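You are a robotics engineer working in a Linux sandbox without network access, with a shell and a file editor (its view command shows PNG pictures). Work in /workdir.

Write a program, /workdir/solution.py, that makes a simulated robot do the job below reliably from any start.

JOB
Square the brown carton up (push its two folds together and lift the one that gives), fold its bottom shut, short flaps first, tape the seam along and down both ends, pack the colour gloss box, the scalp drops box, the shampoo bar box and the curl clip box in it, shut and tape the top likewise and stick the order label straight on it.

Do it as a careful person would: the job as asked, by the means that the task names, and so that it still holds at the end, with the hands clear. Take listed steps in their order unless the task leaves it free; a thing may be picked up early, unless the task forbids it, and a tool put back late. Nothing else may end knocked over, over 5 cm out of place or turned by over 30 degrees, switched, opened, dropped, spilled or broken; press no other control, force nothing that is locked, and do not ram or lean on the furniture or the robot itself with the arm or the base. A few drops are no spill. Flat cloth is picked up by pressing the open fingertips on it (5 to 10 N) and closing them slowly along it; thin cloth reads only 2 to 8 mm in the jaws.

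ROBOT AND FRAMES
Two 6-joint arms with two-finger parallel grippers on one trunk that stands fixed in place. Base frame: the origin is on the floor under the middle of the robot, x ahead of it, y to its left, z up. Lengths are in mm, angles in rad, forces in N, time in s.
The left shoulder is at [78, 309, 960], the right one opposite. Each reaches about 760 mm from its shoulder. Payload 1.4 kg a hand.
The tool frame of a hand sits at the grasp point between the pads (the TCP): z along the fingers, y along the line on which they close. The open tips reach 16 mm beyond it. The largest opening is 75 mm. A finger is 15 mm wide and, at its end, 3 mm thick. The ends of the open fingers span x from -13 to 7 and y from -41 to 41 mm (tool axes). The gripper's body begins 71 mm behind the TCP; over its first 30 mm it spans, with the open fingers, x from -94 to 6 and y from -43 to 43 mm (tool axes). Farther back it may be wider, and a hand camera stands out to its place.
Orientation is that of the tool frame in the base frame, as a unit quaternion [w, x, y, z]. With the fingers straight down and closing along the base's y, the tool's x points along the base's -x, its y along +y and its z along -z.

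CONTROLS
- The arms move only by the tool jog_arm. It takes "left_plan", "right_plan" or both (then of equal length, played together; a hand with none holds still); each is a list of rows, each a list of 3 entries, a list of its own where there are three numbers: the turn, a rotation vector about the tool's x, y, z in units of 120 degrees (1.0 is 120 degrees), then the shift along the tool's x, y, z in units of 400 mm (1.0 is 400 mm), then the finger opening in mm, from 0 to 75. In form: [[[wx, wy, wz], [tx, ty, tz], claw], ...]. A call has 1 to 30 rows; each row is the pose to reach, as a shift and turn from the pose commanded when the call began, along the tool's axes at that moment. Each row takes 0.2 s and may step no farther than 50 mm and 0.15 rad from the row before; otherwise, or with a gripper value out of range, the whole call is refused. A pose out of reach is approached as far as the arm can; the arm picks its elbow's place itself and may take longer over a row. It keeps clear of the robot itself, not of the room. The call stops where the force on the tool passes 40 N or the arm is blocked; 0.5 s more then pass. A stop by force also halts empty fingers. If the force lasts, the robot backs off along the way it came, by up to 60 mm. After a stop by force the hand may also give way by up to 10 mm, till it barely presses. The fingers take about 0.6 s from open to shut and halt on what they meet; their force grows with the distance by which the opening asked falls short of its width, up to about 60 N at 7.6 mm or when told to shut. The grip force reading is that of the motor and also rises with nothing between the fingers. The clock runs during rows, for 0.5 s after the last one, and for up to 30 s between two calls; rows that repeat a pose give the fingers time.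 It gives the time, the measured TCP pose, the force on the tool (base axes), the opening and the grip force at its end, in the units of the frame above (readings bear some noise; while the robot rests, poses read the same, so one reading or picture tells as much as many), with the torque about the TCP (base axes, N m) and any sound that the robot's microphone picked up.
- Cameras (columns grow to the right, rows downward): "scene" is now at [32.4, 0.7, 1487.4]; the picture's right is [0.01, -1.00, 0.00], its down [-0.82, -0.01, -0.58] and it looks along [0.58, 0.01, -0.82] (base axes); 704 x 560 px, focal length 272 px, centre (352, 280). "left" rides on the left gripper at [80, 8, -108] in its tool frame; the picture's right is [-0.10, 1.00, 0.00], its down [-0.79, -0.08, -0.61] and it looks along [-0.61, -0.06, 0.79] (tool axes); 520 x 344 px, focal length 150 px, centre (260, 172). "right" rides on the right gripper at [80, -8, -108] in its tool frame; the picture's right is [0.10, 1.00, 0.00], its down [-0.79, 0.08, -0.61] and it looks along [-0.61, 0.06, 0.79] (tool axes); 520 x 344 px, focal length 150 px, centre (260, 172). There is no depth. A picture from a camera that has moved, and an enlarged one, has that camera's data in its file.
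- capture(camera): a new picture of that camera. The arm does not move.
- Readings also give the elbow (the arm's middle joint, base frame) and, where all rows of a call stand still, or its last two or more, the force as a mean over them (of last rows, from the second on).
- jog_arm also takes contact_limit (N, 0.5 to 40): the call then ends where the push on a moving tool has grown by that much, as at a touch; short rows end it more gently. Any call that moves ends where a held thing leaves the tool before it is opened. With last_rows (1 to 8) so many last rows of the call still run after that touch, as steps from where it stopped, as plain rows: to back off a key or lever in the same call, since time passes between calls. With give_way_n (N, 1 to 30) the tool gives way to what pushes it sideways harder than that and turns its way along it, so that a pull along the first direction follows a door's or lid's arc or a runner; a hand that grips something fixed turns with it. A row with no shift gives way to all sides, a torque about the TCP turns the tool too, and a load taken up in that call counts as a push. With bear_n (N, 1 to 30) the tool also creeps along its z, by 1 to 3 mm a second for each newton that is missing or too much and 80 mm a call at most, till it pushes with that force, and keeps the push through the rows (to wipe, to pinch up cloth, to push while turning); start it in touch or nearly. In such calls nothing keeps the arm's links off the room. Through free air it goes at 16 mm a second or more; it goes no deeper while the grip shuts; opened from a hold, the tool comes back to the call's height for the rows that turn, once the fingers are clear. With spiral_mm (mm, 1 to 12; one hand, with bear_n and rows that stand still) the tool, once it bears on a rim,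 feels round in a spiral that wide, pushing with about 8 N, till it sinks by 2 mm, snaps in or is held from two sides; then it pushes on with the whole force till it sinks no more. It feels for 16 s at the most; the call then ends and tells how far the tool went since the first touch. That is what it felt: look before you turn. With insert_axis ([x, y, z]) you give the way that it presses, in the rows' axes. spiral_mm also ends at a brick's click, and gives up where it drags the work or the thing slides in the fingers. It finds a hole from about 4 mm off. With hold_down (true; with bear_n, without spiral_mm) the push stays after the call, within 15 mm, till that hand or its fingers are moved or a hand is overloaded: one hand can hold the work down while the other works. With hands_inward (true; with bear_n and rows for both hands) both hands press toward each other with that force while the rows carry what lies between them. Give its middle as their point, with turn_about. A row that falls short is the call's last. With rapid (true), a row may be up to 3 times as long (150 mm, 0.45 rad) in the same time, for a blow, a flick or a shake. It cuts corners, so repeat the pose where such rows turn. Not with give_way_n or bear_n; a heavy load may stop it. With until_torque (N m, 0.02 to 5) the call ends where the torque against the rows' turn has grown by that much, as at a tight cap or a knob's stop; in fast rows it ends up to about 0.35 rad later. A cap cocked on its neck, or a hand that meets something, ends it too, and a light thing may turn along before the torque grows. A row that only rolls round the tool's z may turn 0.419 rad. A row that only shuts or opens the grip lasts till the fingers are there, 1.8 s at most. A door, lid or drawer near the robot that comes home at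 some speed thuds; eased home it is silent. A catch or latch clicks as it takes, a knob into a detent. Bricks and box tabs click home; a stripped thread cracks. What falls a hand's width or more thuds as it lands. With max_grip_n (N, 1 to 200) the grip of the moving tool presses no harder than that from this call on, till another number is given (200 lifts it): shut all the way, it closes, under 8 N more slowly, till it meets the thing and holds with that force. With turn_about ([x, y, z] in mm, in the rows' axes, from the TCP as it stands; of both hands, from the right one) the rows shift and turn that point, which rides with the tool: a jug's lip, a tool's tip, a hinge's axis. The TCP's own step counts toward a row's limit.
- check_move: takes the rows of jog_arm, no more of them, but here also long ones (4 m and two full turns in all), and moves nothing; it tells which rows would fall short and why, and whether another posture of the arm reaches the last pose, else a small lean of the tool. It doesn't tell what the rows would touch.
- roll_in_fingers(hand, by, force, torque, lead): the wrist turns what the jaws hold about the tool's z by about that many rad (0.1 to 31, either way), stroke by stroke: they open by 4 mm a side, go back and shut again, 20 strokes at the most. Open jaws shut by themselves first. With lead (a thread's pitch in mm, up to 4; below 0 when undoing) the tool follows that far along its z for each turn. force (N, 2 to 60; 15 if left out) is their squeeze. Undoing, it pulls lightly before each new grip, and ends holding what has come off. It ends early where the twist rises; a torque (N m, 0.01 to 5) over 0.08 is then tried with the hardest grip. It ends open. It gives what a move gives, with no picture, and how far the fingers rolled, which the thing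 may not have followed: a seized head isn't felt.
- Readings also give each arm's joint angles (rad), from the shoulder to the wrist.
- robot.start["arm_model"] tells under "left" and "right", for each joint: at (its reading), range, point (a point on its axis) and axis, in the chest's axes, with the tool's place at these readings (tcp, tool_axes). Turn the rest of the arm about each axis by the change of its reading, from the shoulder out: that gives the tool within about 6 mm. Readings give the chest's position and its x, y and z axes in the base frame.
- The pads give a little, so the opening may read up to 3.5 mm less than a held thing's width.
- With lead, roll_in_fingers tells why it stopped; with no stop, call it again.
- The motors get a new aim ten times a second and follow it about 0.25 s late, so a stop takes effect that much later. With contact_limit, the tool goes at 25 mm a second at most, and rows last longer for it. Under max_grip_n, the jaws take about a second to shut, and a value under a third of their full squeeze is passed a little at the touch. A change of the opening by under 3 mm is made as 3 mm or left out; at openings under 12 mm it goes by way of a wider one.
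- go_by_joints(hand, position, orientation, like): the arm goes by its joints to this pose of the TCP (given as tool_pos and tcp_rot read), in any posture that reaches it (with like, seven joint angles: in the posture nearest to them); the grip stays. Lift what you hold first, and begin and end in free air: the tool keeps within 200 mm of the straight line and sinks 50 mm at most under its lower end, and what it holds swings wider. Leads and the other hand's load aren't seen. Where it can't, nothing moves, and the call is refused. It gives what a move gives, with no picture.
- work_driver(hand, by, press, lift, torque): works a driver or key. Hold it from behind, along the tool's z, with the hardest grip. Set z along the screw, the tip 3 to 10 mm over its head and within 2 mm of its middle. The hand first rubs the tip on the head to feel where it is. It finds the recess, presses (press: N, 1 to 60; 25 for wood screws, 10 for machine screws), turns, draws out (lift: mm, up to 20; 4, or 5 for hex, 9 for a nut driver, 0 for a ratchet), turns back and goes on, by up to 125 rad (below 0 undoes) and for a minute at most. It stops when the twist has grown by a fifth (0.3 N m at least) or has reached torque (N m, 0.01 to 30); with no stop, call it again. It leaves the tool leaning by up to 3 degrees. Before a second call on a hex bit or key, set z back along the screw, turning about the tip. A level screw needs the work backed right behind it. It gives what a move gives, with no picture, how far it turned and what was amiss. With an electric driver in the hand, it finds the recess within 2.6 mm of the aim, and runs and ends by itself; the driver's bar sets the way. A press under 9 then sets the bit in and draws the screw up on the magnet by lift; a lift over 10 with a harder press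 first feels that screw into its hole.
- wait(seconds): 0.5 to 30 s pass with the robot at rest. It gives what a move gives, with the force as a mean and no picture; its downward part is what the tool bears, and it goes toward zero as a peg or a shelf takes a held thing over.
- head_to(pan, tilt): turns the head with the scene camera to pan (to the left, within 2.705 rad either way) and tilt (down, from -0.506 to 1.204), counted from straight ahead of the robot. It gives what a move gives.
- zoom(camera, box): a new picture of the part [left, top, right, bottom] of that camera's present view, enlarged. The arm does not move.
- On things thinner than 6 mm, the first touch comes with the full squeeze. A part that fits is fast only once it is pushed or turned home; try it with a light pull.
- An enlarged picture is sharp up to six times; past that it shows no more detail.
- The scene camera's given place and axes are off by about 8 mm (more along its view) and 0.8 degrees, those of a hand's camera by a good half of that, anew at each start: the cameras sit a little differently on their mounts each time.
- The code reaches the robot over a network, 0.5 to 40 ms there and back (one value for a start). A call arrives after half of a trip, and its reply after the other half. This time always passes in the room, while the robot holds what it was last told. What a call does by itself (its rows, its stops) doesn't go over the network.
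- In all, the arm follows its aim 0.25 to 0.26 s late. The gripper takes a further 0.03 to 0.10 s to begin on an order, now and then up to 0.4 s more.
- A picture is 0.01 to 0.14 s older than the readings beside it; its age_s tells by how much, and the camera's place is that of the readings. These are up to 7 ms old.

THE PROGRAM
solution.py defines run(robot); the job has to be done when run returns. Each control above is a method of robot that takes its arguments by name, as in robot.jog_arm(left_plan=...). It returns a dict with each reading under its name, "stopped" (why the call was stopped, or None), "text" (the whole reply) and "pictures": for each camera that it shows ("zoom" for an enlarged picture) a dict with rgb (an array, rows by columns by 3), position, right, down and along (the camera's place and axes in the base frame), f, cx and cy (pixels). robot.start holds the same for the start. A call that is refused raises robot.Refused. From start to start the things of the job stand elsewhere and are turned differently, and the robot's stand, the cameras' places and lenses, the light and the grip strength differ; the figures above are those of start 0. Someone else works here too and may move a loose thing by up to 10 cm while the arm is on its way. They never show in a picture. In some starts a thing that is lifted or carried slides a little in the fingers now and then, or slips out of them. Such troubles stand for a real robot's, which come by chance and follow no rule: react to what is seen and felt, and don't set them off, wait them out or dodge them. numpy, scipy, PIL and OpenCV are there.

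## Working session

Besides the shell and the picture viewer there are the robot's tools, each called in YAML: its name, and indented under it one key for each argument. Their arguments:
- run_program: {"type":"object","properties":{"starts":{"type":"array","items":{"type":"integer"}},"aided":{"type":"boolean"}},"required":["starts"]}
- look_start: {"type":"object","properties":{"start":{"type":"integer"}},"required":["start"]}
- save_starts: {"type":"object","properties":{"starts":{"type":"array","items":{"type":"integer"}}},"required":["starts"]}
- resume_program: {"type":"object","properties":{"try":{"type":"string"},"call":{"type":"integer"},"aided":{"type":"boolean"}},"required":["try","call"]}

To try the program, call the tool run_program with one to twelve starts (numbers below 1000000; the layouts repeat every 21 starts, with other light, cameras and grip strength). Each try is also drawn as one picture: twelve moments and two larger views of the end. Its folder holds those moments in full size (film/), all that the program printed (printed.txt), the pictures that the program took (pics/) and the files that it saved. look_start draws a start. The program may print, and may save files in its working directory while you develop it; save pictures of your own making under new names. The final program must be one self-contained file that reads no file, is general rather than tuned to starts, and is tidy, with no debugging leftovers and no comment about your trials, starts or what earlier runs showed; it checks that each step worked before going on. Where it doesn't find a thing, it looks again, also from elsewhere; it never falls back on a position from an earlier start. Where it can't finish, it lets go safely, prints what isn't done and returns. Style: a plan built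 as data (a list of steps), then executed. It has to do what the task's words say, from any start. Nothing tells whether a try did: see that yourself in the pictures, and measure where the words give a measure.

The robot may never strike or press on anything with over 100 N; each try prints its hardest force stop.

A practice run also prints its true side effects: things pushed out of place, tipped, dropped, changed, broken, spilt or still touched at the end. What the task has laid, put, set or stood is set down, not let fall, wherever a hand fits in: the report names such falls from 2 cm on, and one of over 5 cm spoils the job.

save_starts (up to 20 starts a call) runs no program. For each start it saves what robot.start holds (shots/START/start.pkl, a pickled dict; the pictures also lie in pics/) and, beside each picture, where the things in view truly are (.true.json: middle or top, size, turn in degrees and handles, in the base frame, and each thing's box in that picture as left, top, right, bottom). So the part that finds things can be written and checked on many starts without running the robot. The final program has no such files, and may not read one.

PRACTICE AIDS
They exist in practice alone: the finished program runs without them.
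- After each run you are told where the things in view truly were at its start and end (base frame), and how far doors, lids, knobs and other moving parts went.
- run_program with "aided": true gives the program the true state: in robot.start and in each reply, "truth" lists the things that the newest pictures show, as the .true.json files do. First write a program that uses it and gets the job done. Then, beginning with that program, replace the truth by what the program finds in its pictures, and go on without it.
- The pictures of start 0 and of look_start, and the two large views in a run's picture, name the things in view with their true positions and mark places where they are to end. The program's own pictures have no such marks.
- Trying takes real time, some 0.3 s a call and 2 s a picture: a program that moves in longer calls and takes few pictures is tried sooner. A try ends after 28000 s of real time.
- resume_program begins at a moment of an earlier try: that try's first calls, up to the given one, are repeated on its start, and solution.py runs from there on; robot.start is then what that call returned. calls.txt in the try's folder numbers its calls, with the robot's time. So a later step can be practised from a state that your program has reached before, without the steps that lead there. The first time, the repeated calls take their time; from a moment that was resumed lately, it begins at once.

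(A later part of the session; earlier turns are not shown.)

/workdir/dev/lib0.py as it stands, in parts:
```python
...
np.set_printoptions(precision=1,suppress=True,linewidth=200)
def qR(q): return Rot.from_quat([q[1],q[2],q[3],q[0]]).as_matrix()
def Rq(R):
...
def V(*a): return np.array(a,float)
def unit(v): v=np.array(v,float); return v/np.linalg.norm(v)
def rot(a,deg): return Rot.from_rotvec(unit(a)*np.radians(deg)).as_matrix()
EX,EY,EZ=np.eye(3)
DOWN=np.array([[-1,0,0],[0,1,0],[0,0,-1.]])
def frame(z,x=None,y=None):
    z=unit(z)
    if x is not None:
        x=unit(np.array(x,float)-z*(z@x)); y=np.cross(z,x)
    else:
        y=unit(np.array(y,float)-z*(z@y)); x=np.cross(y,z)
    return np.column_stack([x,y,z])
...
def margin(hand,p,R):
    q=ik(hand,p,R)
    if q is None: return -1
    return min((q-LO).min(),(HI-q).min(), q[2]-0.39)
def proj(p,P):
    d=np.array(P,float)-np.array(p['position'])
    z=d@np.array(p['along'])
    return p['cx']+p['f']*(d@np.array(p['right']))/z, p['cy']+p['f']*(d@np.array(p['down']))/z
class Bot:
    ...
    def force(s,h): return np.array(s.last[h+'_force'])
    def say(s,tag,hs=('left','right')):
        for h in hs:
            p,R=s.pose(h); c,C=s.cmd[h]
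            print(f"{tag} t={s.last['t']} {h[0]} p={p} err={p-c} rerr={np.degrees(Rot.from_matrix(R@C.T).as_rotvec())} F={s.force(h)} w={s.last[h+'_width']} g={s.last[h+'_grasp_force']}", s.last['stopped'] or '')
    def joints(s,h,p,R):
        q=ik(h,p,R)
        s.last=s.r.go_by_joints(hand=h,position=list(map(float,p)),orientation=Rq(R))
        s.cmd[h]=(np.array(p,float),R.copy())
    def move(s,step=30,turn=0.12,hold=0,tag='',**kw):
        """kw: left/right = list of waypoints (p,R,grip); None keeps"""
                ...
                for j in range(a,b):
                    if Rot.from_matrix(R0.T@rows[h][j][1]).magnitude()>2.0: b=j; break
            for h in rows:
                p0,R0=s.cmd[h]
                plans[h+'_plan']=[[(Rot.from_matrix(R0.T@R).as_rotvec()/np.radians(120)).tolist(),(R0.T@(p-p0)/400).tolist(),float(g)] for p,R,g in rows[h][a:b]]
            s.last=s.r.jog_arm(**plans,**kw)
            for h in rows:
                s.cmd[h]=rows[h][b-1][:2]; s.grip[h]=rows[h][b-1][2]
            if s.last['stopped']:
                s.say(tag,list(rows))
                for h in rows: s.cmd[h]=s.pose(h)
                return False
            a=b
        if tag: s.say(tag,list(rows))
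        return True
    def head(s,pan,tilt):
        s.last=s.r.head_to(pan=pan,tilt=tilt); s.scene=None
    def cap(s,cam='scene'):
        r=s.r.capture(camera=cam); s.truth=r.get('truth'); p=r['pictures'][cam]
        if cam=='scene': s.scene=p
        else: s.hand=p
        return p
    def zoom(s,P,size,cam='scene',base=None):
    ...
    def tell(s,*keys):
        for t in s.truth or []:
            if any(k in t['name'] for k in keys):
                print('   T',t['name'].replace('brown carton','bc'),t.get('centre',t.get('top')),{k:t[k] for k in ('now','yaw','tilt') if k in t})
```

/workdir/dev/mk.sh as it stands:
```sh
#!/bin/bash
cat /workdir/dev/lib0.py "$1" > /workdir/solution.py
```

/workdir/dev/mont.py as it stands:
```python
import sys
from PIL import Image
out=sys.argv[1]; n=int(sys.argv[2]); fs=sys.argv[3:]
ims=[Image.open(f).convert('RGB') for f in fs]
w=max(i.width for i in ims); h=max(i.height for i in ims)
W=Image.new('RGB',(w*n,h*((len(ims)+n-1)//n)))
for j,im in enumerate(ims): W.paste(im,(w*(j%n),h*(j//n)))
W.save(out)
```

View /workdir/v/a.png

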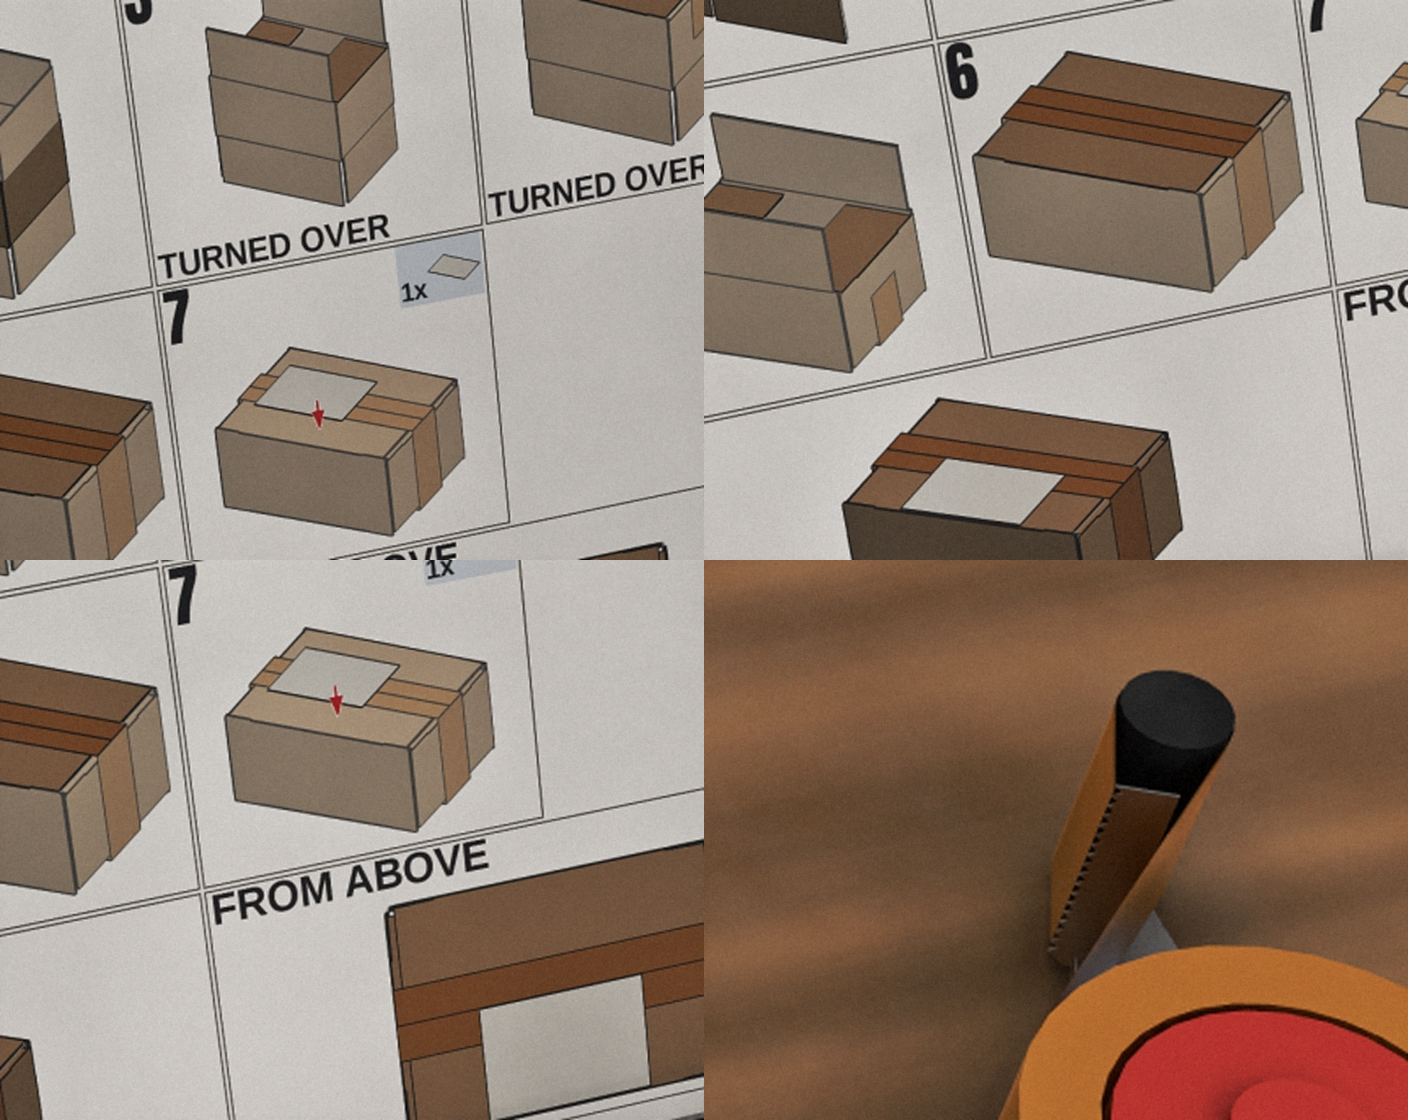

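View /workdir/v/b.png

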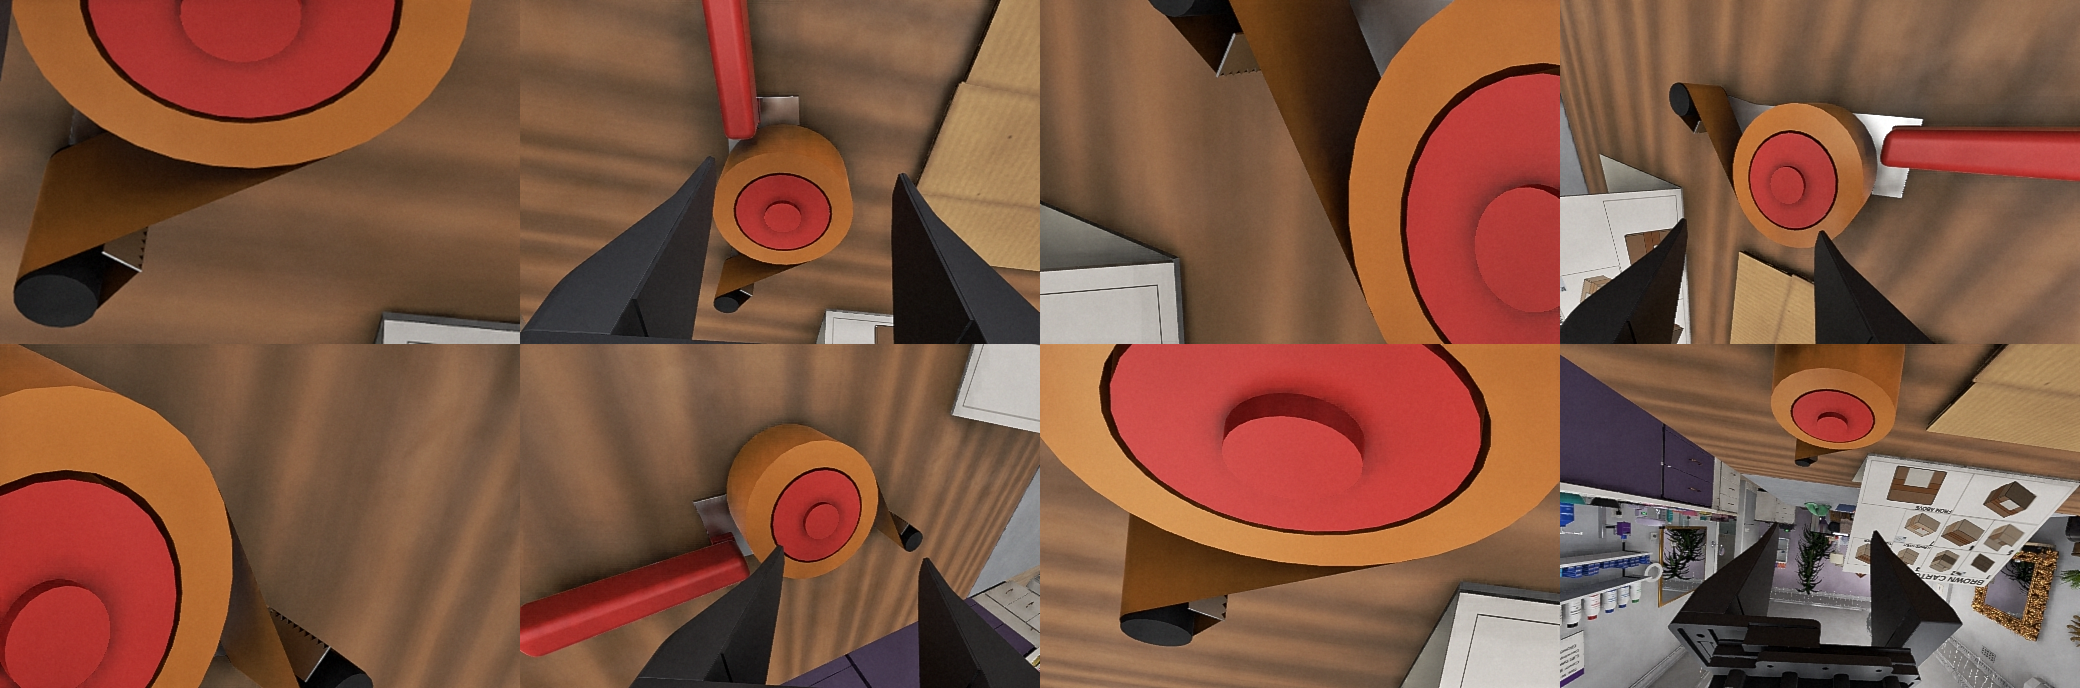

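```bash
cd /workdir; cat > dev/vis.py <<'EOF'
import numpy as np, json, cv2, sys
from PIL import Image
def load(f):
    f=f[:-4] if f.endswith('.png') else f
    p=json.load(open(f+'.json')); p={k:(np.array(v) if isinstance(v,list) else v) for k,v in p.items()}
    p['rgb']=np.array(Image.open(f+'.png').convert('RGB')); return p
def projs(p,P):
    d=P-p['position']; z=d@p['along']
    return p['cx']+p['f']*(d@p['right'])/z, p['cy']+p['f']*(d@p['down'])/z
def rect(p,O,U,W,ur,wr,s=3,grid=20):
    u=np.arange(ur[0],ur[1],1/s); w=np.arange(wr[1],wr[0],-1/s)
    P=np.array(O,float)+u[None,:,None]*np.array(U,float)+w[:,None,None]*np.array(W,float)
    a,b=projs(p,P)
    im=cv2.remap(p['rgb'],(a-0.5).astype(np.float32),(b-0.5).astype(np.float32),cv2.INTER_LINEAR)
    if grid:
        o=im.copy()
        for g in range(int(np.ceil(ur[0]/grid))*grid,ur[1],grid):
            x=int((g-ur[0])*s); cv2.line(o,(x,0),(x,im.shape[0]),(0,255,255),1); cv2.putText(im,str(g),(x+1,10),0,0.35,(255,255,0),1); cv2.putText(o,str(g),(x+1,10),0,0.35,(255,255,0),1)
        for g in range(int(np.ceil(wr[0]/grid))*grid,wr[1],grid):
            y=int((wr[1]-g)*s); cv2.line(o,(0,y),(im.shape[1],y),(0,255,255),1); cv2.putText(im,str(g),(0,y-2),0,0.35,(255,255,0),1); cv2.putText(o,str(g),(0,y-2),0,0.35,(255,255,0),1)
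        im=cv2.addWeighted(im,0.7,o,0.3,0)
    return im
def back(p,u,v,z):
    d=p['along']+p['right']*(u-p['cx'])/p['f']+p['down']*(v-p['cy'])/p['f']
    return p['position']+d*(z-p['position'][2])/d[2]
EOF
python3 -c "
import sys; sys.path.insert(0,'dev')
from vis import *
a=np.radians(10); U=[np.cos(a),np.sin(a),0]; W=[-np.sin(a),np.cos(a),0]
p=load('runs/004_start11/pics/006_zoom')
i1=rect(p,[464,-586,794],U,W,(-180,180),(-80,80),4)
p=load('runs/005_start11/pics/018_zoom')
i2=rect(p,[464,-586,794],U,W,(-180,180),(-80,80),4)
Image.fromarray(np.vstack([i1,i2])).save('v/a.png')
"
```

```text
(no output)
```

View /workdir/v/a.png

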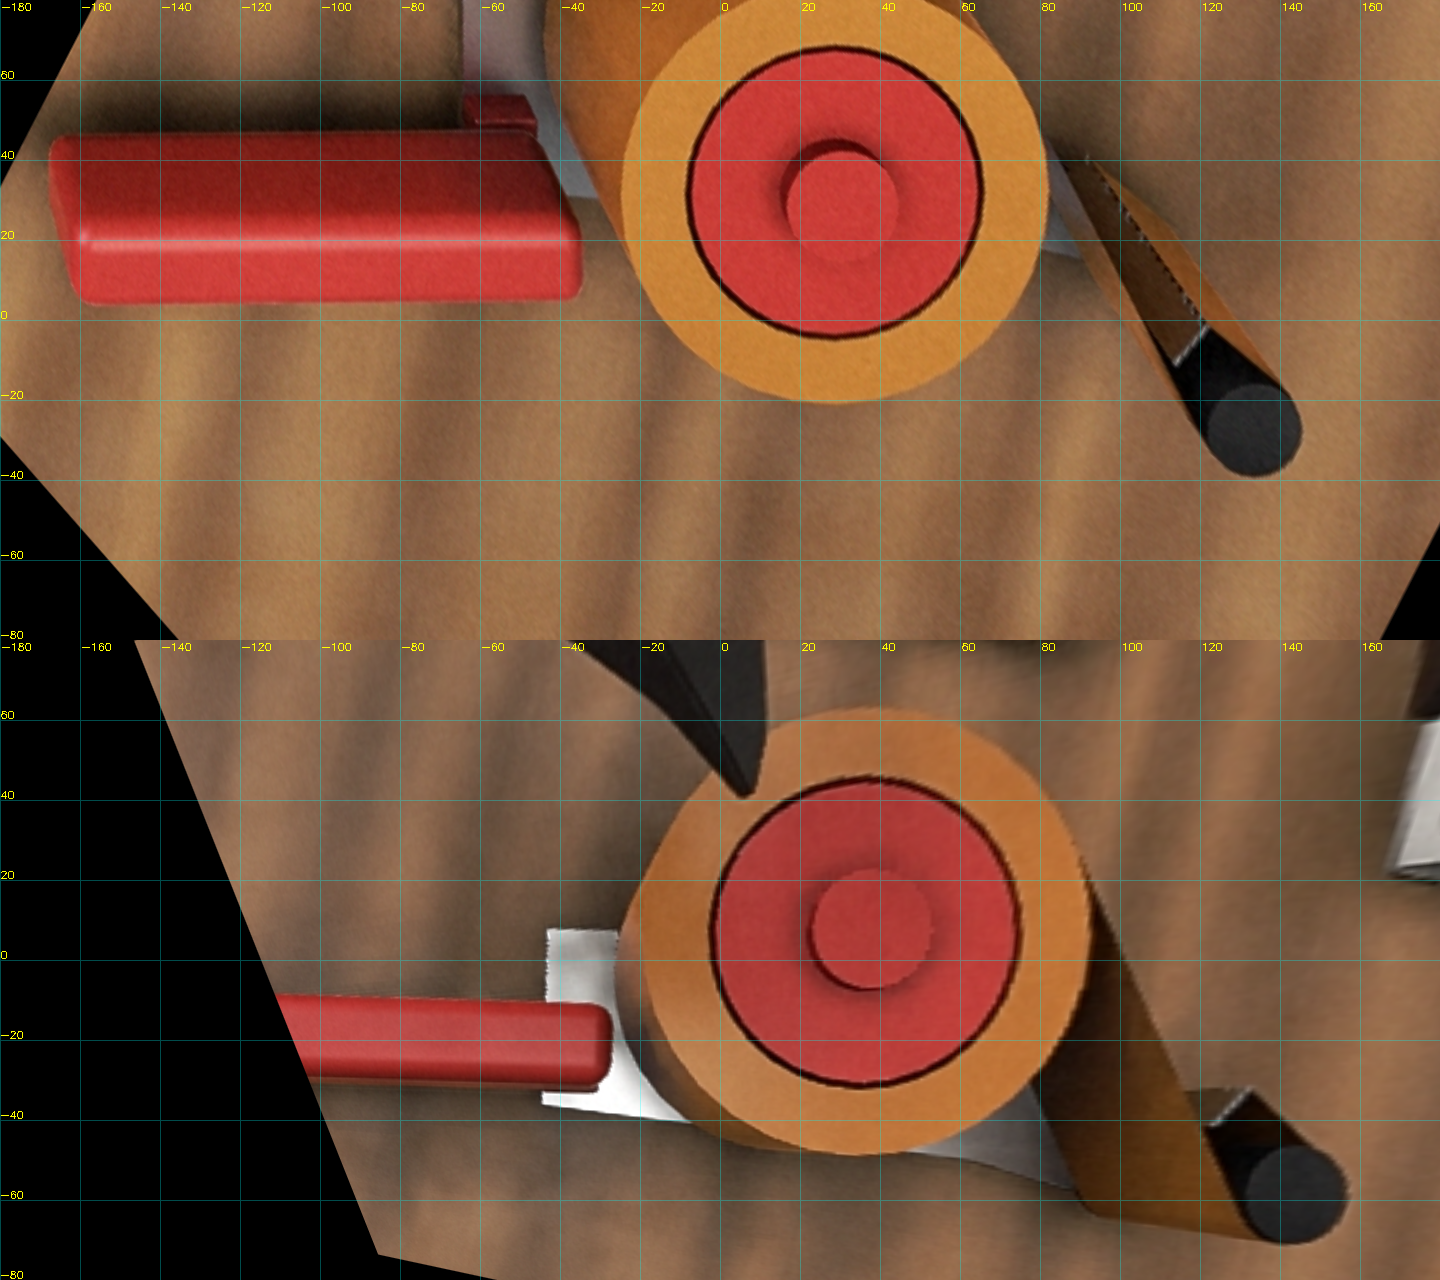

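```bash
cd /workdir
cat > dev/e2.py <<'EOF'
def run(robot):
    b=Bot(robot)
    b.joints('left',[150,560,1000],DOWN)
    b.head(-0.2,1.0)
    P=V(380,-120,1050)
    cam=b.cap()['position']
    v=unit(P-cam)
    z=unit(V(0.75,0.5,0)-v*(v@V(0.75,0.5,0)))
    for R,g in [(frame(z,x=-v),75),(frame(z,x=-v),0),(frame(z,y=v),0)]:
        print(margin('right',P,R))
        b.joints('right',P,R)
        b.move(right=(P,R,g),hold=3,tag='a')
        b.zoom(P-R[:,2]*70,330)
    b.zoom(P,150,'right')
EOF
dev/mk.sh dev/e2.py
```

```text
(no output)
```

run_program:
  starts: [11]

```text
start 11: the program crashed; ended at 2 s after 4 calls; force stops 0; side effects: none; picture: runs/006_start11/film.png
truly, at the start (base frame, mm): colour gloss box middle [488.0, 174.0, 758.0], turned -136.0 degrees; brown carton inside top [398.0, -195.0, 818.0], turned -90.0 degrees; scalp drops box middle [355.0, 45.0, 758.0], turned -90.0 degrees; shampoo bar box middle [340.0, -27.0, 755.0], turned -90.0 degrees; curl clip box middle [450.0, -51.0, 752.0], turned 83.0 degrees; order label middle [590.0, 30.0, 815.0], turned -90.0 degrees; brown carton front bottom flap middle [354.0, -195.0, 742.0], turned to 0.0 degrees (shut 90.0, open 0.0); brown carton left bottom flap middle [358.0, -160.0, 748.0], turned to 0.0 degrees (shut 90.0, open 0.0); brown carton back bottom flap middle [354.0, -345.0, 751.0], turned to 0.0 degrees (shut 90.0, open 0.0); brown carton left wall middle [440.0, -160.0, 748.0], turned to 2.0 degrees (shut 90.0, open 0.0); brown carton back wall middle [440.0, -345.0, 751.0], turned to 178.0 degrees (shut 90.0, open 0.0); brown carton left top flap middle [522.0, -160.0, 748.0], turned to 0.0 degrees (shut 90.0, open 0.0); brown carton front top flap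 middle [526.0, -195.0, 742.0], turned to 0.0 degrees (shut 90.0, open 0.0); brown carton back top flap middle [526.0, -345.0, 751.0], turned to 0.0 degrees (shut 90.0, open 0.0); label feeder middle [616.0, 30.0, 777.0], turned -90.0 degrees; red tape gun middle [464.0, -586.0, 769.0], turned 10.0 degrees
truly, at the end (base frame, mm): colour gloss box middle [488.0, 174.0, 758.0], turned -136.0 degrees; brown carton inside top [398.0, -195.0, 818.0], turned -90.0 degrees; scalp drops box middle [355.0, 45.0, 758.0], turned -90.0 degrees; shampoo bar box middle [340.0, -27.0, 755.0], turned -90.0 degrees; curl clip box middle [450.0, -51.0, 752.0], turned 83.0 degrees; order label middle [590.0, 30.0, 815.0], turned -90.0 degrees; brown carton front bottom flap middle [354.0, -195.0, 742.0], turned to 0.0 degrees (shut 90.0, open 0.0); brown carton left bottom flap middle [358.0, -160.0, 748.0], turned to 0.0 degrees (shut 90.0, open 0.0); brown carton back bottom flap middle [354.0, -345.0, 751.0], turned to 0.0 degrees (shut 90.0, open 0.0); brown carton left wall middle [440.0, -160.0, 748.0], turned to 2.0 degrees (shut 90.0, open 0.0); brown carton back wall middle [440.0, -345.0, 751.0], turned to 178.0 degrees (shut 90.0, open 0.0); brown carton left top flap middle [522.0, -160.0, 748.0], turned to 0.0 degrees (shut 90.0, open 0.0); brown carton front top flap middle [526.0, -195.0, 742.0], turned to 0.0 degrees (shut 90.0, open 0.0); brown carton back top flap middle [526.0, -345.0, 751.0], turned to 0.0 degrees (shut 90.0, open 0.0); label feeder middle [616.0, 30.0, 777.0], turned -90.0 degrees; red tape gun middle [464.0, -586.0, 769.0], turned 10.0 degrees
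truly, parts that move: brown carton front bottom flap turns from 90 (shut) to 0 (open) degrees: 0 at the start, 0 to 0 on the way, 0 at the end; brown carton left bottom flap turns from 90 (shut) to 0 (open) degrees: 0 at the start, 0 to 0 on the way, 0 at the end; brown carton back bottom flap turns from 90 (shut) to 0 (open) degrees: 0 at the start, 0 to 0 on the way, 0 at the end; brown carton left wall turns from 90 (shut) to 0 (open) degrees: 2 at the start, 2 to 2 on the way, 2 at the end; brown carton back wall turns from 90 (shut) to 0 (open) degrees: 178 at the start, 178 to 178 on the way, 178 at the end; brown carton left top flap turns from 90 (shut) to 0 (open) degrees: 0 at the start, 0 to 0 on the way, 0 at the end; brown carton front top flap turns from 90 (shut) to 0 (open) degrees: 0 at the start, 0 to 0 on the way, 0 at the end; brown carton back top flap turns from 90 (shut) to 0 (open) degrees: 0 at the start, 0 to 0 on the way, 0 at the end
-0.6942983714988955
Traceback (most recent call last):
  File "solution.py", line 143, in run
    b.joints('right',P,R)
    ~~~~~~~~^^^^^^^^^^^^^
  File "solution.py", line 59, in joints
    s.last=s.r.go_by_joints(hand=h,position=list(map(float,p)),orientation=Rq(R))
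           ~~~~~~~~~~~~~~~~^^^^^^^^^^^^^^^^^^^^^^^^^^^^^^^^^^^^^^^^^^^^^^^^^^^^^^
Refused: it found no way there; nothing moved
```

```bash
cd /workdir; cat > dev/e3.py <<'EOF'
def run(robot):
    b=Bot(robot)
    b.head(-0.35,1.0)
    A=V(440,-35,740); B=V(440,-255,740); C=V(440,-405,740)
    RL=rot(EX,-35)@DOWN; RR=rot(EX,25)@DOWN
    def tip(p,R): return p-R[:,2]*16
    b.move(left=(tip(A+V(0,20,100),RL),RL,0),right=(tip(C+V(0,-20,100),RR),RR,0),tag='above')
    b.move(left=(tip(A+V(0,20,20),RL),),right=(tip(C+V(0,-20,20),RR),),tag='20')
    for z in (10,5,0,-5,-10):
        b.move(left=(tip(A+V(0,20,z),RL),),right=(tip(C+V(0,-20,z),RR),),tag=str(z))
    b.zoom(A+V(0,40,40),260); b.zoom(C+V(0,-20,40),260)
    b.move(left=(tip(A+V(0,0,-2),RL),),right=(tip(C+V(0,-5,-2),RR),),tag='in',step=5)
    b.move(right=(tip(C+V(0,8,-2),RR),),tag='push',step=5)
    b.zoom(B+V(0,30,40),520); b.tell('wall')
    for ph in (10,25,45,70,90,105):
        a=np.radians(ph); r=142 if ph<40 else 135
        R=rot(EX,25+min(ph,60)*0.5)@DOWN
        b.move(right=(tip(B+V(0,-r*np.cos(a),r*np.sin(a)),R),R),tag=f'ph{ph}',step=8)
        b.zoom(B+V(0,30,40),520); b.tell('wall')
    b.move(right=(b.cmd['right'][0]+V(0,-120,0),),left=(b.cmd['left'][0]+V(0,20,30),),tag='away',step=8)
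    b.zoom(B+V(0,30,40),520); b.tell('wall')
    robot.wait(seconds=10)
    b.zoom(B+V(0,30,40),520); b.tell('carton')
EOF
dev/mk.sh dev/e3.py
```

```text
(no output)
```

run_program:
  starts: [12]
  aided: true

```text
start 12: the program ran to its end; ended at 37 s after 30 calls; force stops 0; side effects: po carton right is still touched; picture: runs/007_start12/film.png
truly, at the start (base frame, mm): brown carton middle [440.0, -145.0, 742.0], turned -90.0 degrees; colour gloss box middle [359.0, 245.0, 758.0], turned 14.0 degrees; brown carton inside top [398.0, -145.0, 818.0], turned -90.0 degrees; scalp drops box middle [491.0, 96.0, 758.0], turned 84.0 degrees; shampoo bar box middle [310.0, 81.0, 755.0], turned -53.0 degrees; curl clip box middle [533.0, 201.0, 752.0], turned -28.0 degrees; order label middle [590.0, 80.0, 815.0], turned -90.0 degrees; brown carton left bottom flap middle [358.0, -110.0, 748.0], turned to 0.0 degrees (shut 90.0, open 0.0); brown carton front bottom flap middle [354.0, -145.0, 742.0], turned to 0.0 degrees (shut 90.0, open 0.0); brown carton left wall middle [440.0, -110.0, 748.0], turned to 2.0 degrees (shut 90.0, open 0.0); brown carton back bottom flap middle [354.0, -295.0, 751.0], turned to 0.0 degrees (shut 90.0, open 0.0); brown carton left top flap middle [522.0, -110.0, 748.0], turned to 0.0 degrees (shut 90.0, open 0.0); brown carton front top flap middle [526.0, -145.0, 742.0], turned to 0.0 degrees (shut 90.0, open 0.0); brown carton back wall middle [440.0, -295.0, 751.0], turned to 178.0 degrees (shut 90.0, open 0.0); brown carton back top flap middle [526.0, -295.0, 751.0], turned to 0.0 degrees (shut 90.0, open 0.0); label feeder middle [616.0, 80.0, 777.0], turned -90.0 degrees
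truly, at the end (base frame, mm): brown carton middle [442.0, -114.0, 794.0], turned -88.0 degrees; colour gloss box middle [359.0, 245.0, 758.0], turned 14.0 degrees; brown carton inside top [399.0, -79.0, 862.0], turned -88.0 degrees; scalp drops box middle [491.0, 96.0, 758.0], turned 84.0 degrees; shampoo bar box middle [310.0, 81.0, 755.0], turned -53.0 degrees; curl clip box middle [533.0, 201.0, 752.0], turned -28.0 degrees; order label middle [590.0, 80.0, 815.0], turned -90.0 degrees; brown carton right wall middle [449.0, -275.0, 885.0], turned to 2.0 degrees (shut 90.0, open 0.0); brown carton left wall middle [441.0, -80.0, 783.0], turned to 2.0 degrees (shut 90.0, open 0.0); brown carton back wall middle [447.0, -241.0, 874.0], turned to 178.0 degrees (shut 90.0, open 0.0); brown carton right bottom flap middle [366.0, -278.0, 885.0], turned to -0.0 degrees (shut 90.0, open 0.0); brown carton right top flap middle [531.0, -272.0, 885.0], turned to -0.0 degrees (shut 90.0, open 0.0); brown carton left bottom flap middle [358.0, -83.0, 783.0], turned to 0.0 degrees (shut 90.0, open 0.0); brown carton left top flap middle [523.0, -77.0, 783.0], turned to 0.0 degrees (shut 90.0, open 0.0); brown carton back bottom flap middle [361.0, -244.0, 874.0], turned to 0.0 degrees (shut 90.0, open 0.0); brown carton back top flap middle [534.0, -238.0, 874.0], turned to 0.0 degrees (shut 90.0, open 0.0)
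truly, parts that move: brown carton left bottom flap turns from 90 (shut) to 0 (open) degrees: 0 at the start, 0 to 0 on the way, 0 at the end; brown carton front bottom flap turns from 90 (shut) to 0 (open) degrees: 0 at the start, 0 to 0 on the way, 0 at the end; brown carton left wall turns from 90 (shut) to 0 (open) degrees: 2 at the start, 2 to 2.1 on the way, 2 at the end; brown carton back bottom flap turns from 90 (shut) to 0 (open) degrees: 0 at the start, 0 to 0 on the way, 0 at the end; brown carton left top flap turns from 90 (shut) to 0 (open) degrees: 0 at the start, 0 to 0 on the way, 0 at the end; brown carton front top flap turns from 90 (shut) to 0 (open) degrees: 0 at the start, 0 to 0 on the way, -0 at the end; brown carton back wall turns from 90 (shut) to 0 (open) degrees: 178 at the start, 178 to 178 on the way, 178 at the end; brown carton back top flap turns from 90 (shut) to 0 (open) degrees: 0 at the start, 0 to 0 on the way, 0 at the end
6] rerr=[-1.9 -1.1 -0.4] F=[ 9.4 -9.8  2.3] w=0.0 g=42.2 
   T bc left wall [440.0, -111.0, 748.0] {'now': 2.0}
   T bc back wall [440.0, -296.0, 751.0] {'now': 178.0}
ph10 t=14.8 r p=[ 442.2 -416.2  768.7] err=[  2.2 -13.4  -9.8] rerr=[-4.5 -0.6  0.4] F=[-7.4  2.9 -1.6] w=0.0 g=41.3 
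   T bc left wall [440.0, -111.0, 751.0] {'now': 2.0}
   T bc back wall [439.0, -296.0, 759.0] {'now': 178.0}
ph25 t=16.4 r p=[ 443.  -413.6  801.2] err=[  3.  -20.2 -11.5] rerr=[-5.7 -1.5  0.5] F=[-6.1  0.8 -0.8] w=0.0 g=41.1 
   T bc left wall [440.0, -110.0, 757.0] {'now': 2.0}
   T bc back wall [439.0, -293.0, 782.0] {'now': 178.0}
ph45 t=18.1 r p=[ 445.3 -406.2  824.7] err=[  5.3 -43.9 -21.6] rerr=[-10.4  -3.7   1.1] F=[-4.1 -6.9 -0.6] w=0.0 g=41.2 
   T bc left wall [440.0, -106.0, 762.0] {'now': 2.0}
   T bc back wall [441.0, -287.0, 799.0] {'now': 178.0}
ph70 t=20.4 r p=[ 451.2 -386.4  846.8] err=[ 11.2 -72.1 -29.2] rerr=[-13.5  -6.4  -0.1] F=[  5.6 -20.6   0.7] w=0.0 g=41.0 
   T bc left wall [442.0, -93.0, 767.0] {'now': 2.0}
   T bc back wall [445.0, -272.0, 816.0] {'now': 178.0}
ph90 t=22.1 r p=[ 469.1 -360.9  863.3] err=[ 29.1 -92.8 -20.9] rerr=[-16.2 -11.6  -1.9] F=[  8.  -26.8   4.8] w=0.0 g=40.9 
   T bc left wall [445.0, -78.0, 770.0] {'now': 2.1}
   T bc back wall [459.0, -253.0, 829.0] {'now': 178.0}
ph105 t=23.7 r p=[ 488.4 -344.3  861.2] err=[  48.4 -111.1  -18.4] rerr=[-18.8 -16.7  -3.2] F=[  8.4 -30.1   6.6] w=0.0 g=41.2 
   T bc left wall [449.0, -67.0, 770.0] {'now': 2.1}
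   T bc back wall [473.0, -241.0, 828.0] {'now': 178.0}
!! reach away right -0.14
away t=26.7 l p=[440.4  -6.8 763.6] err=[  0.4  -1.  -17.5] rerr=[1.5 0.5 0.3] F=[11.8 -3.8 -2.5] w=0.0 g=42.5 
away t=26.7 r p=[ 441.4 -321.7  881.6] err=[ 1.4 31.5  2. ] rerr=[-1.3 -1.3 -0.2] F=[-10.2   6.6  -0.6] w=0.0 g=41.6 
   T bc left wall [441.0, -80.0, 783.0] {'now': 2.0}
   T bc back wall [447.0, -241.0, 875.0] {'now': 178.0}
   T bc [442.0, -114.0, 794.0] {'yaw': -88.0, 'tilt': 29}
   T bc inside [399.0, -79.0, 862.0] {'yaw': -88.0}
   T bc left wall [441.0, -80.0, 783.0] {'now': 2.0}
   T bc back wall [447.0, -241.0, 874.0] {'now': 178.0}
   T bc left bottom flap [358.0, -83.0, 783.0] {'now': 0.0}
   T bc left top flap [523.0, -77.0, 783.0] {'now': 0.0}
   T bc back bottom flap [361.0, -244.0, 874.0] {'now': 0.0}
   T bc back top flap [534.0, -238.0, 874.0] {'now': 0.0}
   T bc front bottom flap [356.0, -117.0, 794.0] {'now': 0.0}
   T bc front top flap [528.0, -110.0, 794.0] {'now': -0.0}
```

```bash
cd /workdir; cat > dev/last.sh <<'EOF'
#!/bin/bash
# usage: last.sh ncols scale [first count] ; montage of zooms of last run
d=$(ls -d /workdir/runs/*/ | tail -1); [ -n "$RUN" ] && d=/workdir/runs/$RUN/
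python3 - "$d" "$@" <<'PY'
import sys,glob
from PIL import Image, ImageDraw
d=sys.argv[1]; n=int(sys.argv[2]); s=float(sys.argv[3])
fs=sorted(glob.glob(d+'pics/*zoom.png'))
if len(sys.argv)>4:
    a=int(sys.argv[4]); fs=fs[a:]
    if len(sys.argv)>5: fs=fs[:int(sys.argv[5])]
w,h=int(704*s),int(560*s)
W=Image.new('RGB',(w*n,h*((len(fs)+n-1)//n)))
for j,f in enumerate(fs):
    im=Image.open(f).convert('RGB'); im=im.resize((w,int(im.height*w/im.width)),Image.LANCZOS); ImageDraw.Draw(im).text((3,3),f.split('/')[-1][:-9],fill=(0,255,255))
    W.paste(im,(w*(j%n),h*(j//n)))
W.save('/workdir/v/a.png'); print(d,len(fs))
PY
EOF
chmod +x dev/last.sh; dev/last.sh 4 0.6; cat $(ls -d runs/*/ | tail -1)printed.txt | head -24
```

```text
/workdir/runs/007_start12/ 11
above t=5.6 l p=[432.5   2.4 854.7] err=[-7.5  8.2  1.6] rerr=[ 1.8  0.2 -0.5] F=[-11.5   4.6   0.3] w=0.0 g=43.5 
above t=5.6 r p=[ 442.4 -434.8  856.3] err=[ 2.4 -3.   1.8] rerr=[-2.5 -0.8 -0.4] F=[-11.9   6.1  -0.8] w=0.0 g=41.3 
20 t=6.8 l p=[440.7  -2.7 782.6] err=[0.7 3.1 9.5] rerr=[ 1.2 -0.1  0. ] F=[1.7 1.3 2.5] w=0.0 g=43.3 
20 t=6.8 r p=[ 439.  -432.7  786.6] err=[-1.  -0.9 12.1] rerr=[-1.1  0.8 -0.3] F=[ 1.5 -0.5  2.9] w=0.0 g=41.6 
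10 t=7.5 l p=[445.5  -5.  776.3] err=[ 5.5  0.8 13.2] rerr=[ 0.6 -1.4 -0. ] F=[ 0.7 -0.2  3.2] w=0.0 g=43.2 
10 t=7.5 r p=[ 443.  -434.9  778.9] err=[ 3.  -3.1 14.4] rerr=[-1.6 -0.2 -0.3] F=[0.3 0.  3.3] w=0.0 g=42.2 
5 t=8.3 l p=[446.5  -5.8 772.2] err=[ 6.5  0.  14.1] rerr=[ 0.4 -1.7  0. ] F=[1.5 0.2 3.8] w=0.0 g=43.5 
5 t=8.3 r p=[ 443.5 -435.3  774.2] err=[ 3.5 -3.5 14.7] rerr=[-1.6 -0.3 -0.3] F=[0.8 0.2 4. ] w=0.0 g=40.9 
0 t=9.0 l p=[446.3  -6.  766.9] err=[ 6.3 -0.2 13.8] rerr=[ 0.4 -1.6 -0.1] F=[1.  0.4 3.9] w=0.0 g=43.4 
0 t=9.0 r p=[ 443.5 -435.4  768.3] err=[ 3.5 -3.6 13.8] rerr=[-1.6 -0.3 -0.3] F=[ 1.2 -1.   3.1] w=0.0 g=41.3 
-5 t=9.8 l p=[446.1  -5.7 762.1] err=[ 6.1  0.1 14. ] rerr=[ 0.6 -1.6  0. ] F=[0.8 0.9 4.1] w=0.0 g=42.6 
-5 t=9.8 r p=[ 442.8 -435.   762.8] err=[ 2.8 -3.2 13.3] rerr=[-1.5  0.1 -0.3] F=[0.1 1.2 3.5] w=0.0 g=41.7 
-10 t=10.5 l p=[446.5  -6.  756.9] err=[ 6.5 -0.2 13.8] rerr=[ 0.4 -1.6 -0.1] F=[ 2.8 -0.6  4.2] w=0.0 g=42.9 
-10 t=10.5 r p=[ 444.  -435.5  758.8] err=[ 4.  -3.7 14.3] rerr=[-1.7 -0.4 -0.3] F=[1.  0.  4.2] w=0.0 g=41.9 
in t=12.2 l p=[441.3 -20.5 757.9] err=[1.3 5.3 6.8] rerr=[ 0.2 -0.9  0.1] F=[-9.8  5.8  3.5] w=0.0 g=43.0 
in t=12.2 r p=[ 443.8 -426.7  756.2] err=[ 3.8 -9.9  3.7] rerr=[-0.7 -1.  -0.2] F=[ 9.7 -8.5  1.8] w=0.0 g=41.5 
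push t=13.4 r p=[ 443.1 -421.6  756.1] err=[  3.1 -17.8   3.6] rerr=[-1.9 -1.1 -0.4] F=[ 9.4 -9.8  2.3] w=0.0 g=42.2 
   T bc left wall [440.0, -111.0, 748.0] {'now': 2.0}
   T bc back wall [440.0, -296.0, 751.0] {'now': 178.0}
ph10 t=14.8 r p=[ 442.2 -416.2  768.7] err=[  2.2 -13.4  -9.8] rerr=[-4.5 -0.6  0.4] F=[-7.4  2.9 -1.6] w=0.0 g=41.3 
   T bc left wall [440.0, -111.0, 751.0] {'now': 2.0}
   T bc back wall [439.0, -296.0, 759.0] {'now': 178.0}
ph25 t=16.4 r p=[ 443.  -413.6  801.2] err=[  3.  -20.2 -11.5] rerr=[-5.7 -1.5  0.5] F=[-6.1  0.8 -0.8] w=0.0 g=41.1 
   T bc left wall [440.0, -110.0, 757.0] {'now': 2.0}
```

View /workdir/v/a.png

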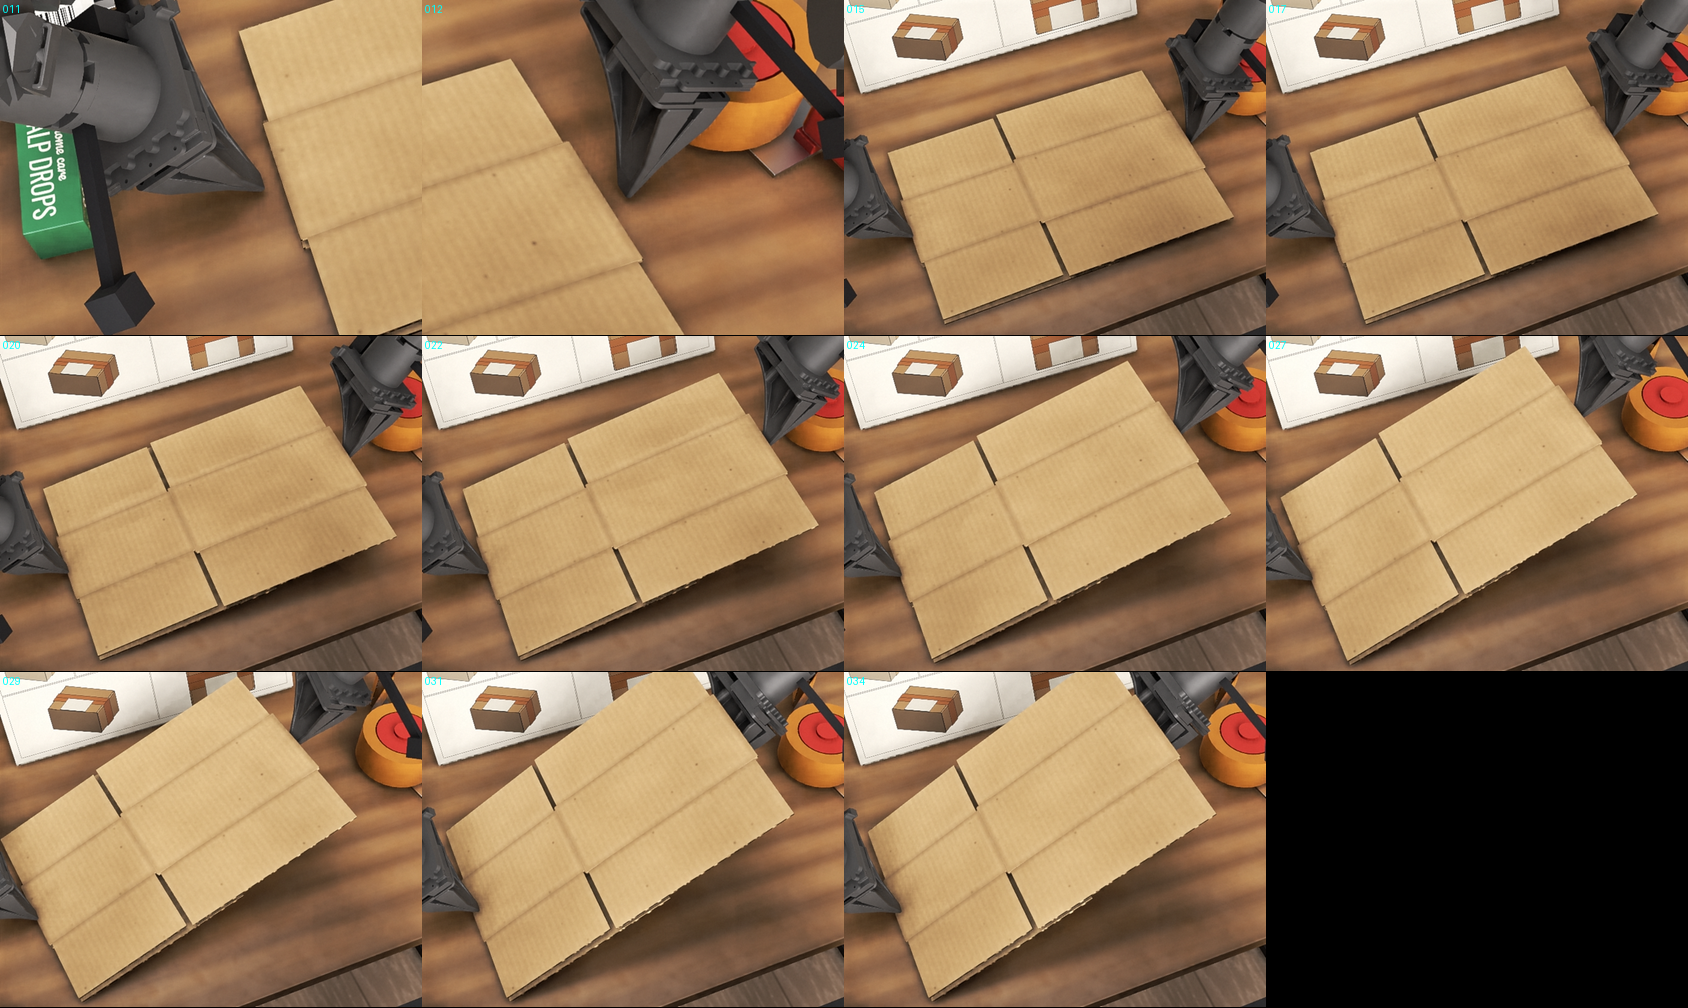

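```bash
cd /workdir
python3 - <<'EOF'
s=open('dev/lib0.py').read()
s=s.replace("""            if s.last['stopped']:
                s.say""","""            s.log(tag)
            if s.last['stopped']:
                s.say""")
s=s.replace("""    def say(s,tag""","""    def log(s,tag):
        with open('log.jsonl','a') as f:
            f.write(json.dumps(dict(tag=tag,cmd={h:[s.cmd[h][0].tolist(),s.cmd[h][1].tolist()] for h in s.cmd},r={k:v for k,v in s.last.items() if k not in('pictures','text','truth','arm_model')}))+'\\n')
    def say(s,tag""")
s=s.replace("""            print(f"{tag} t=""","""            P(f"{tag} t=""").replace("print('   T'","P('   T'")
s=s.replace("def qR(q)","""def P(*a):
    with open('out.txt','a') as f: print(*a,file=f)
def qR(q)""",1)
s=s.replace("def proj(p,P):\n    d=np.array(P,float)","def proj(p,X):\n    d=np.array(X,float)")
open('dev/lib0.py','w').write(s)
EOF
cat > dev/e4.py <<'EOF'
def run(robot):
    b=Bot(robot)
    b.head(-0.35,1.0)
    rng=np.random.default_rng(0)
    for i in range(14):
        w={}
        for h,s in (('left',1),('right',-1)):
            while 1:
                p=V(380,s*250,930)+rng.uniform(-1,1,3)*V(80,90,50); R=Rot.from_rotvec(rng.normal(size=3)*0.35).as_matrix()@rot(EY,-20)@DOWN
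                if margin(h,p,R)>0.25: break
            w[h]=(p,R,0)
        b.move(**w,step=[10,40][i%2],turn=[0.04,0.14][i%2])
        b.move(left=(None,),right=(None,),hold=3)
    A=V(440,-35,740); B=V(440,-255,740); C=V(440,-405,740)
    def tip(p,R): return p-R[:,2]*16
    for tl,tr in [(10,10),(20,20),(0,0)]:
        RL=rot(EX,-tl)@DOWN; RR=rot(EX,tr)@DOWN
        b.move(left=(tip(A+V(0,20,100),RL),RL,0),right=(tip(C+V(0,-20,100),RR),RR,0))
        b.move(left=(tip(A+V(0,20,-18),RL),),right=(tip(C+V(0,-20,-18),RR),),tag='down')
        for d in (30,60,90,120):
            k=d*0.13
            R1=rot(EX,-k)@RL; R2=rot(EX,k)@RR
            ok=b.move(left=(tip(A+V(0,-d,-18),R1),R1),right=(tip(C+V(0,d,-18),R2),R2),tag=f'push{d}',step=10)
            b.zoom(B+V(0,30,40),520); b.tell('left wall')
            ang=[t['now'] for t in b.truth if 'left wall' in t['name']]
            if not ok or (ang and ang[0]>5): break
        if ang and ang[0]>5: break
        b.move(left=(tip(A+V(0,30,0),RL),RL),right=(tip(C+V(0,-25,0),RR),RR),step=15)
EOF
dev/mk.sh dev/e4.py
```

```text
(no output)
```

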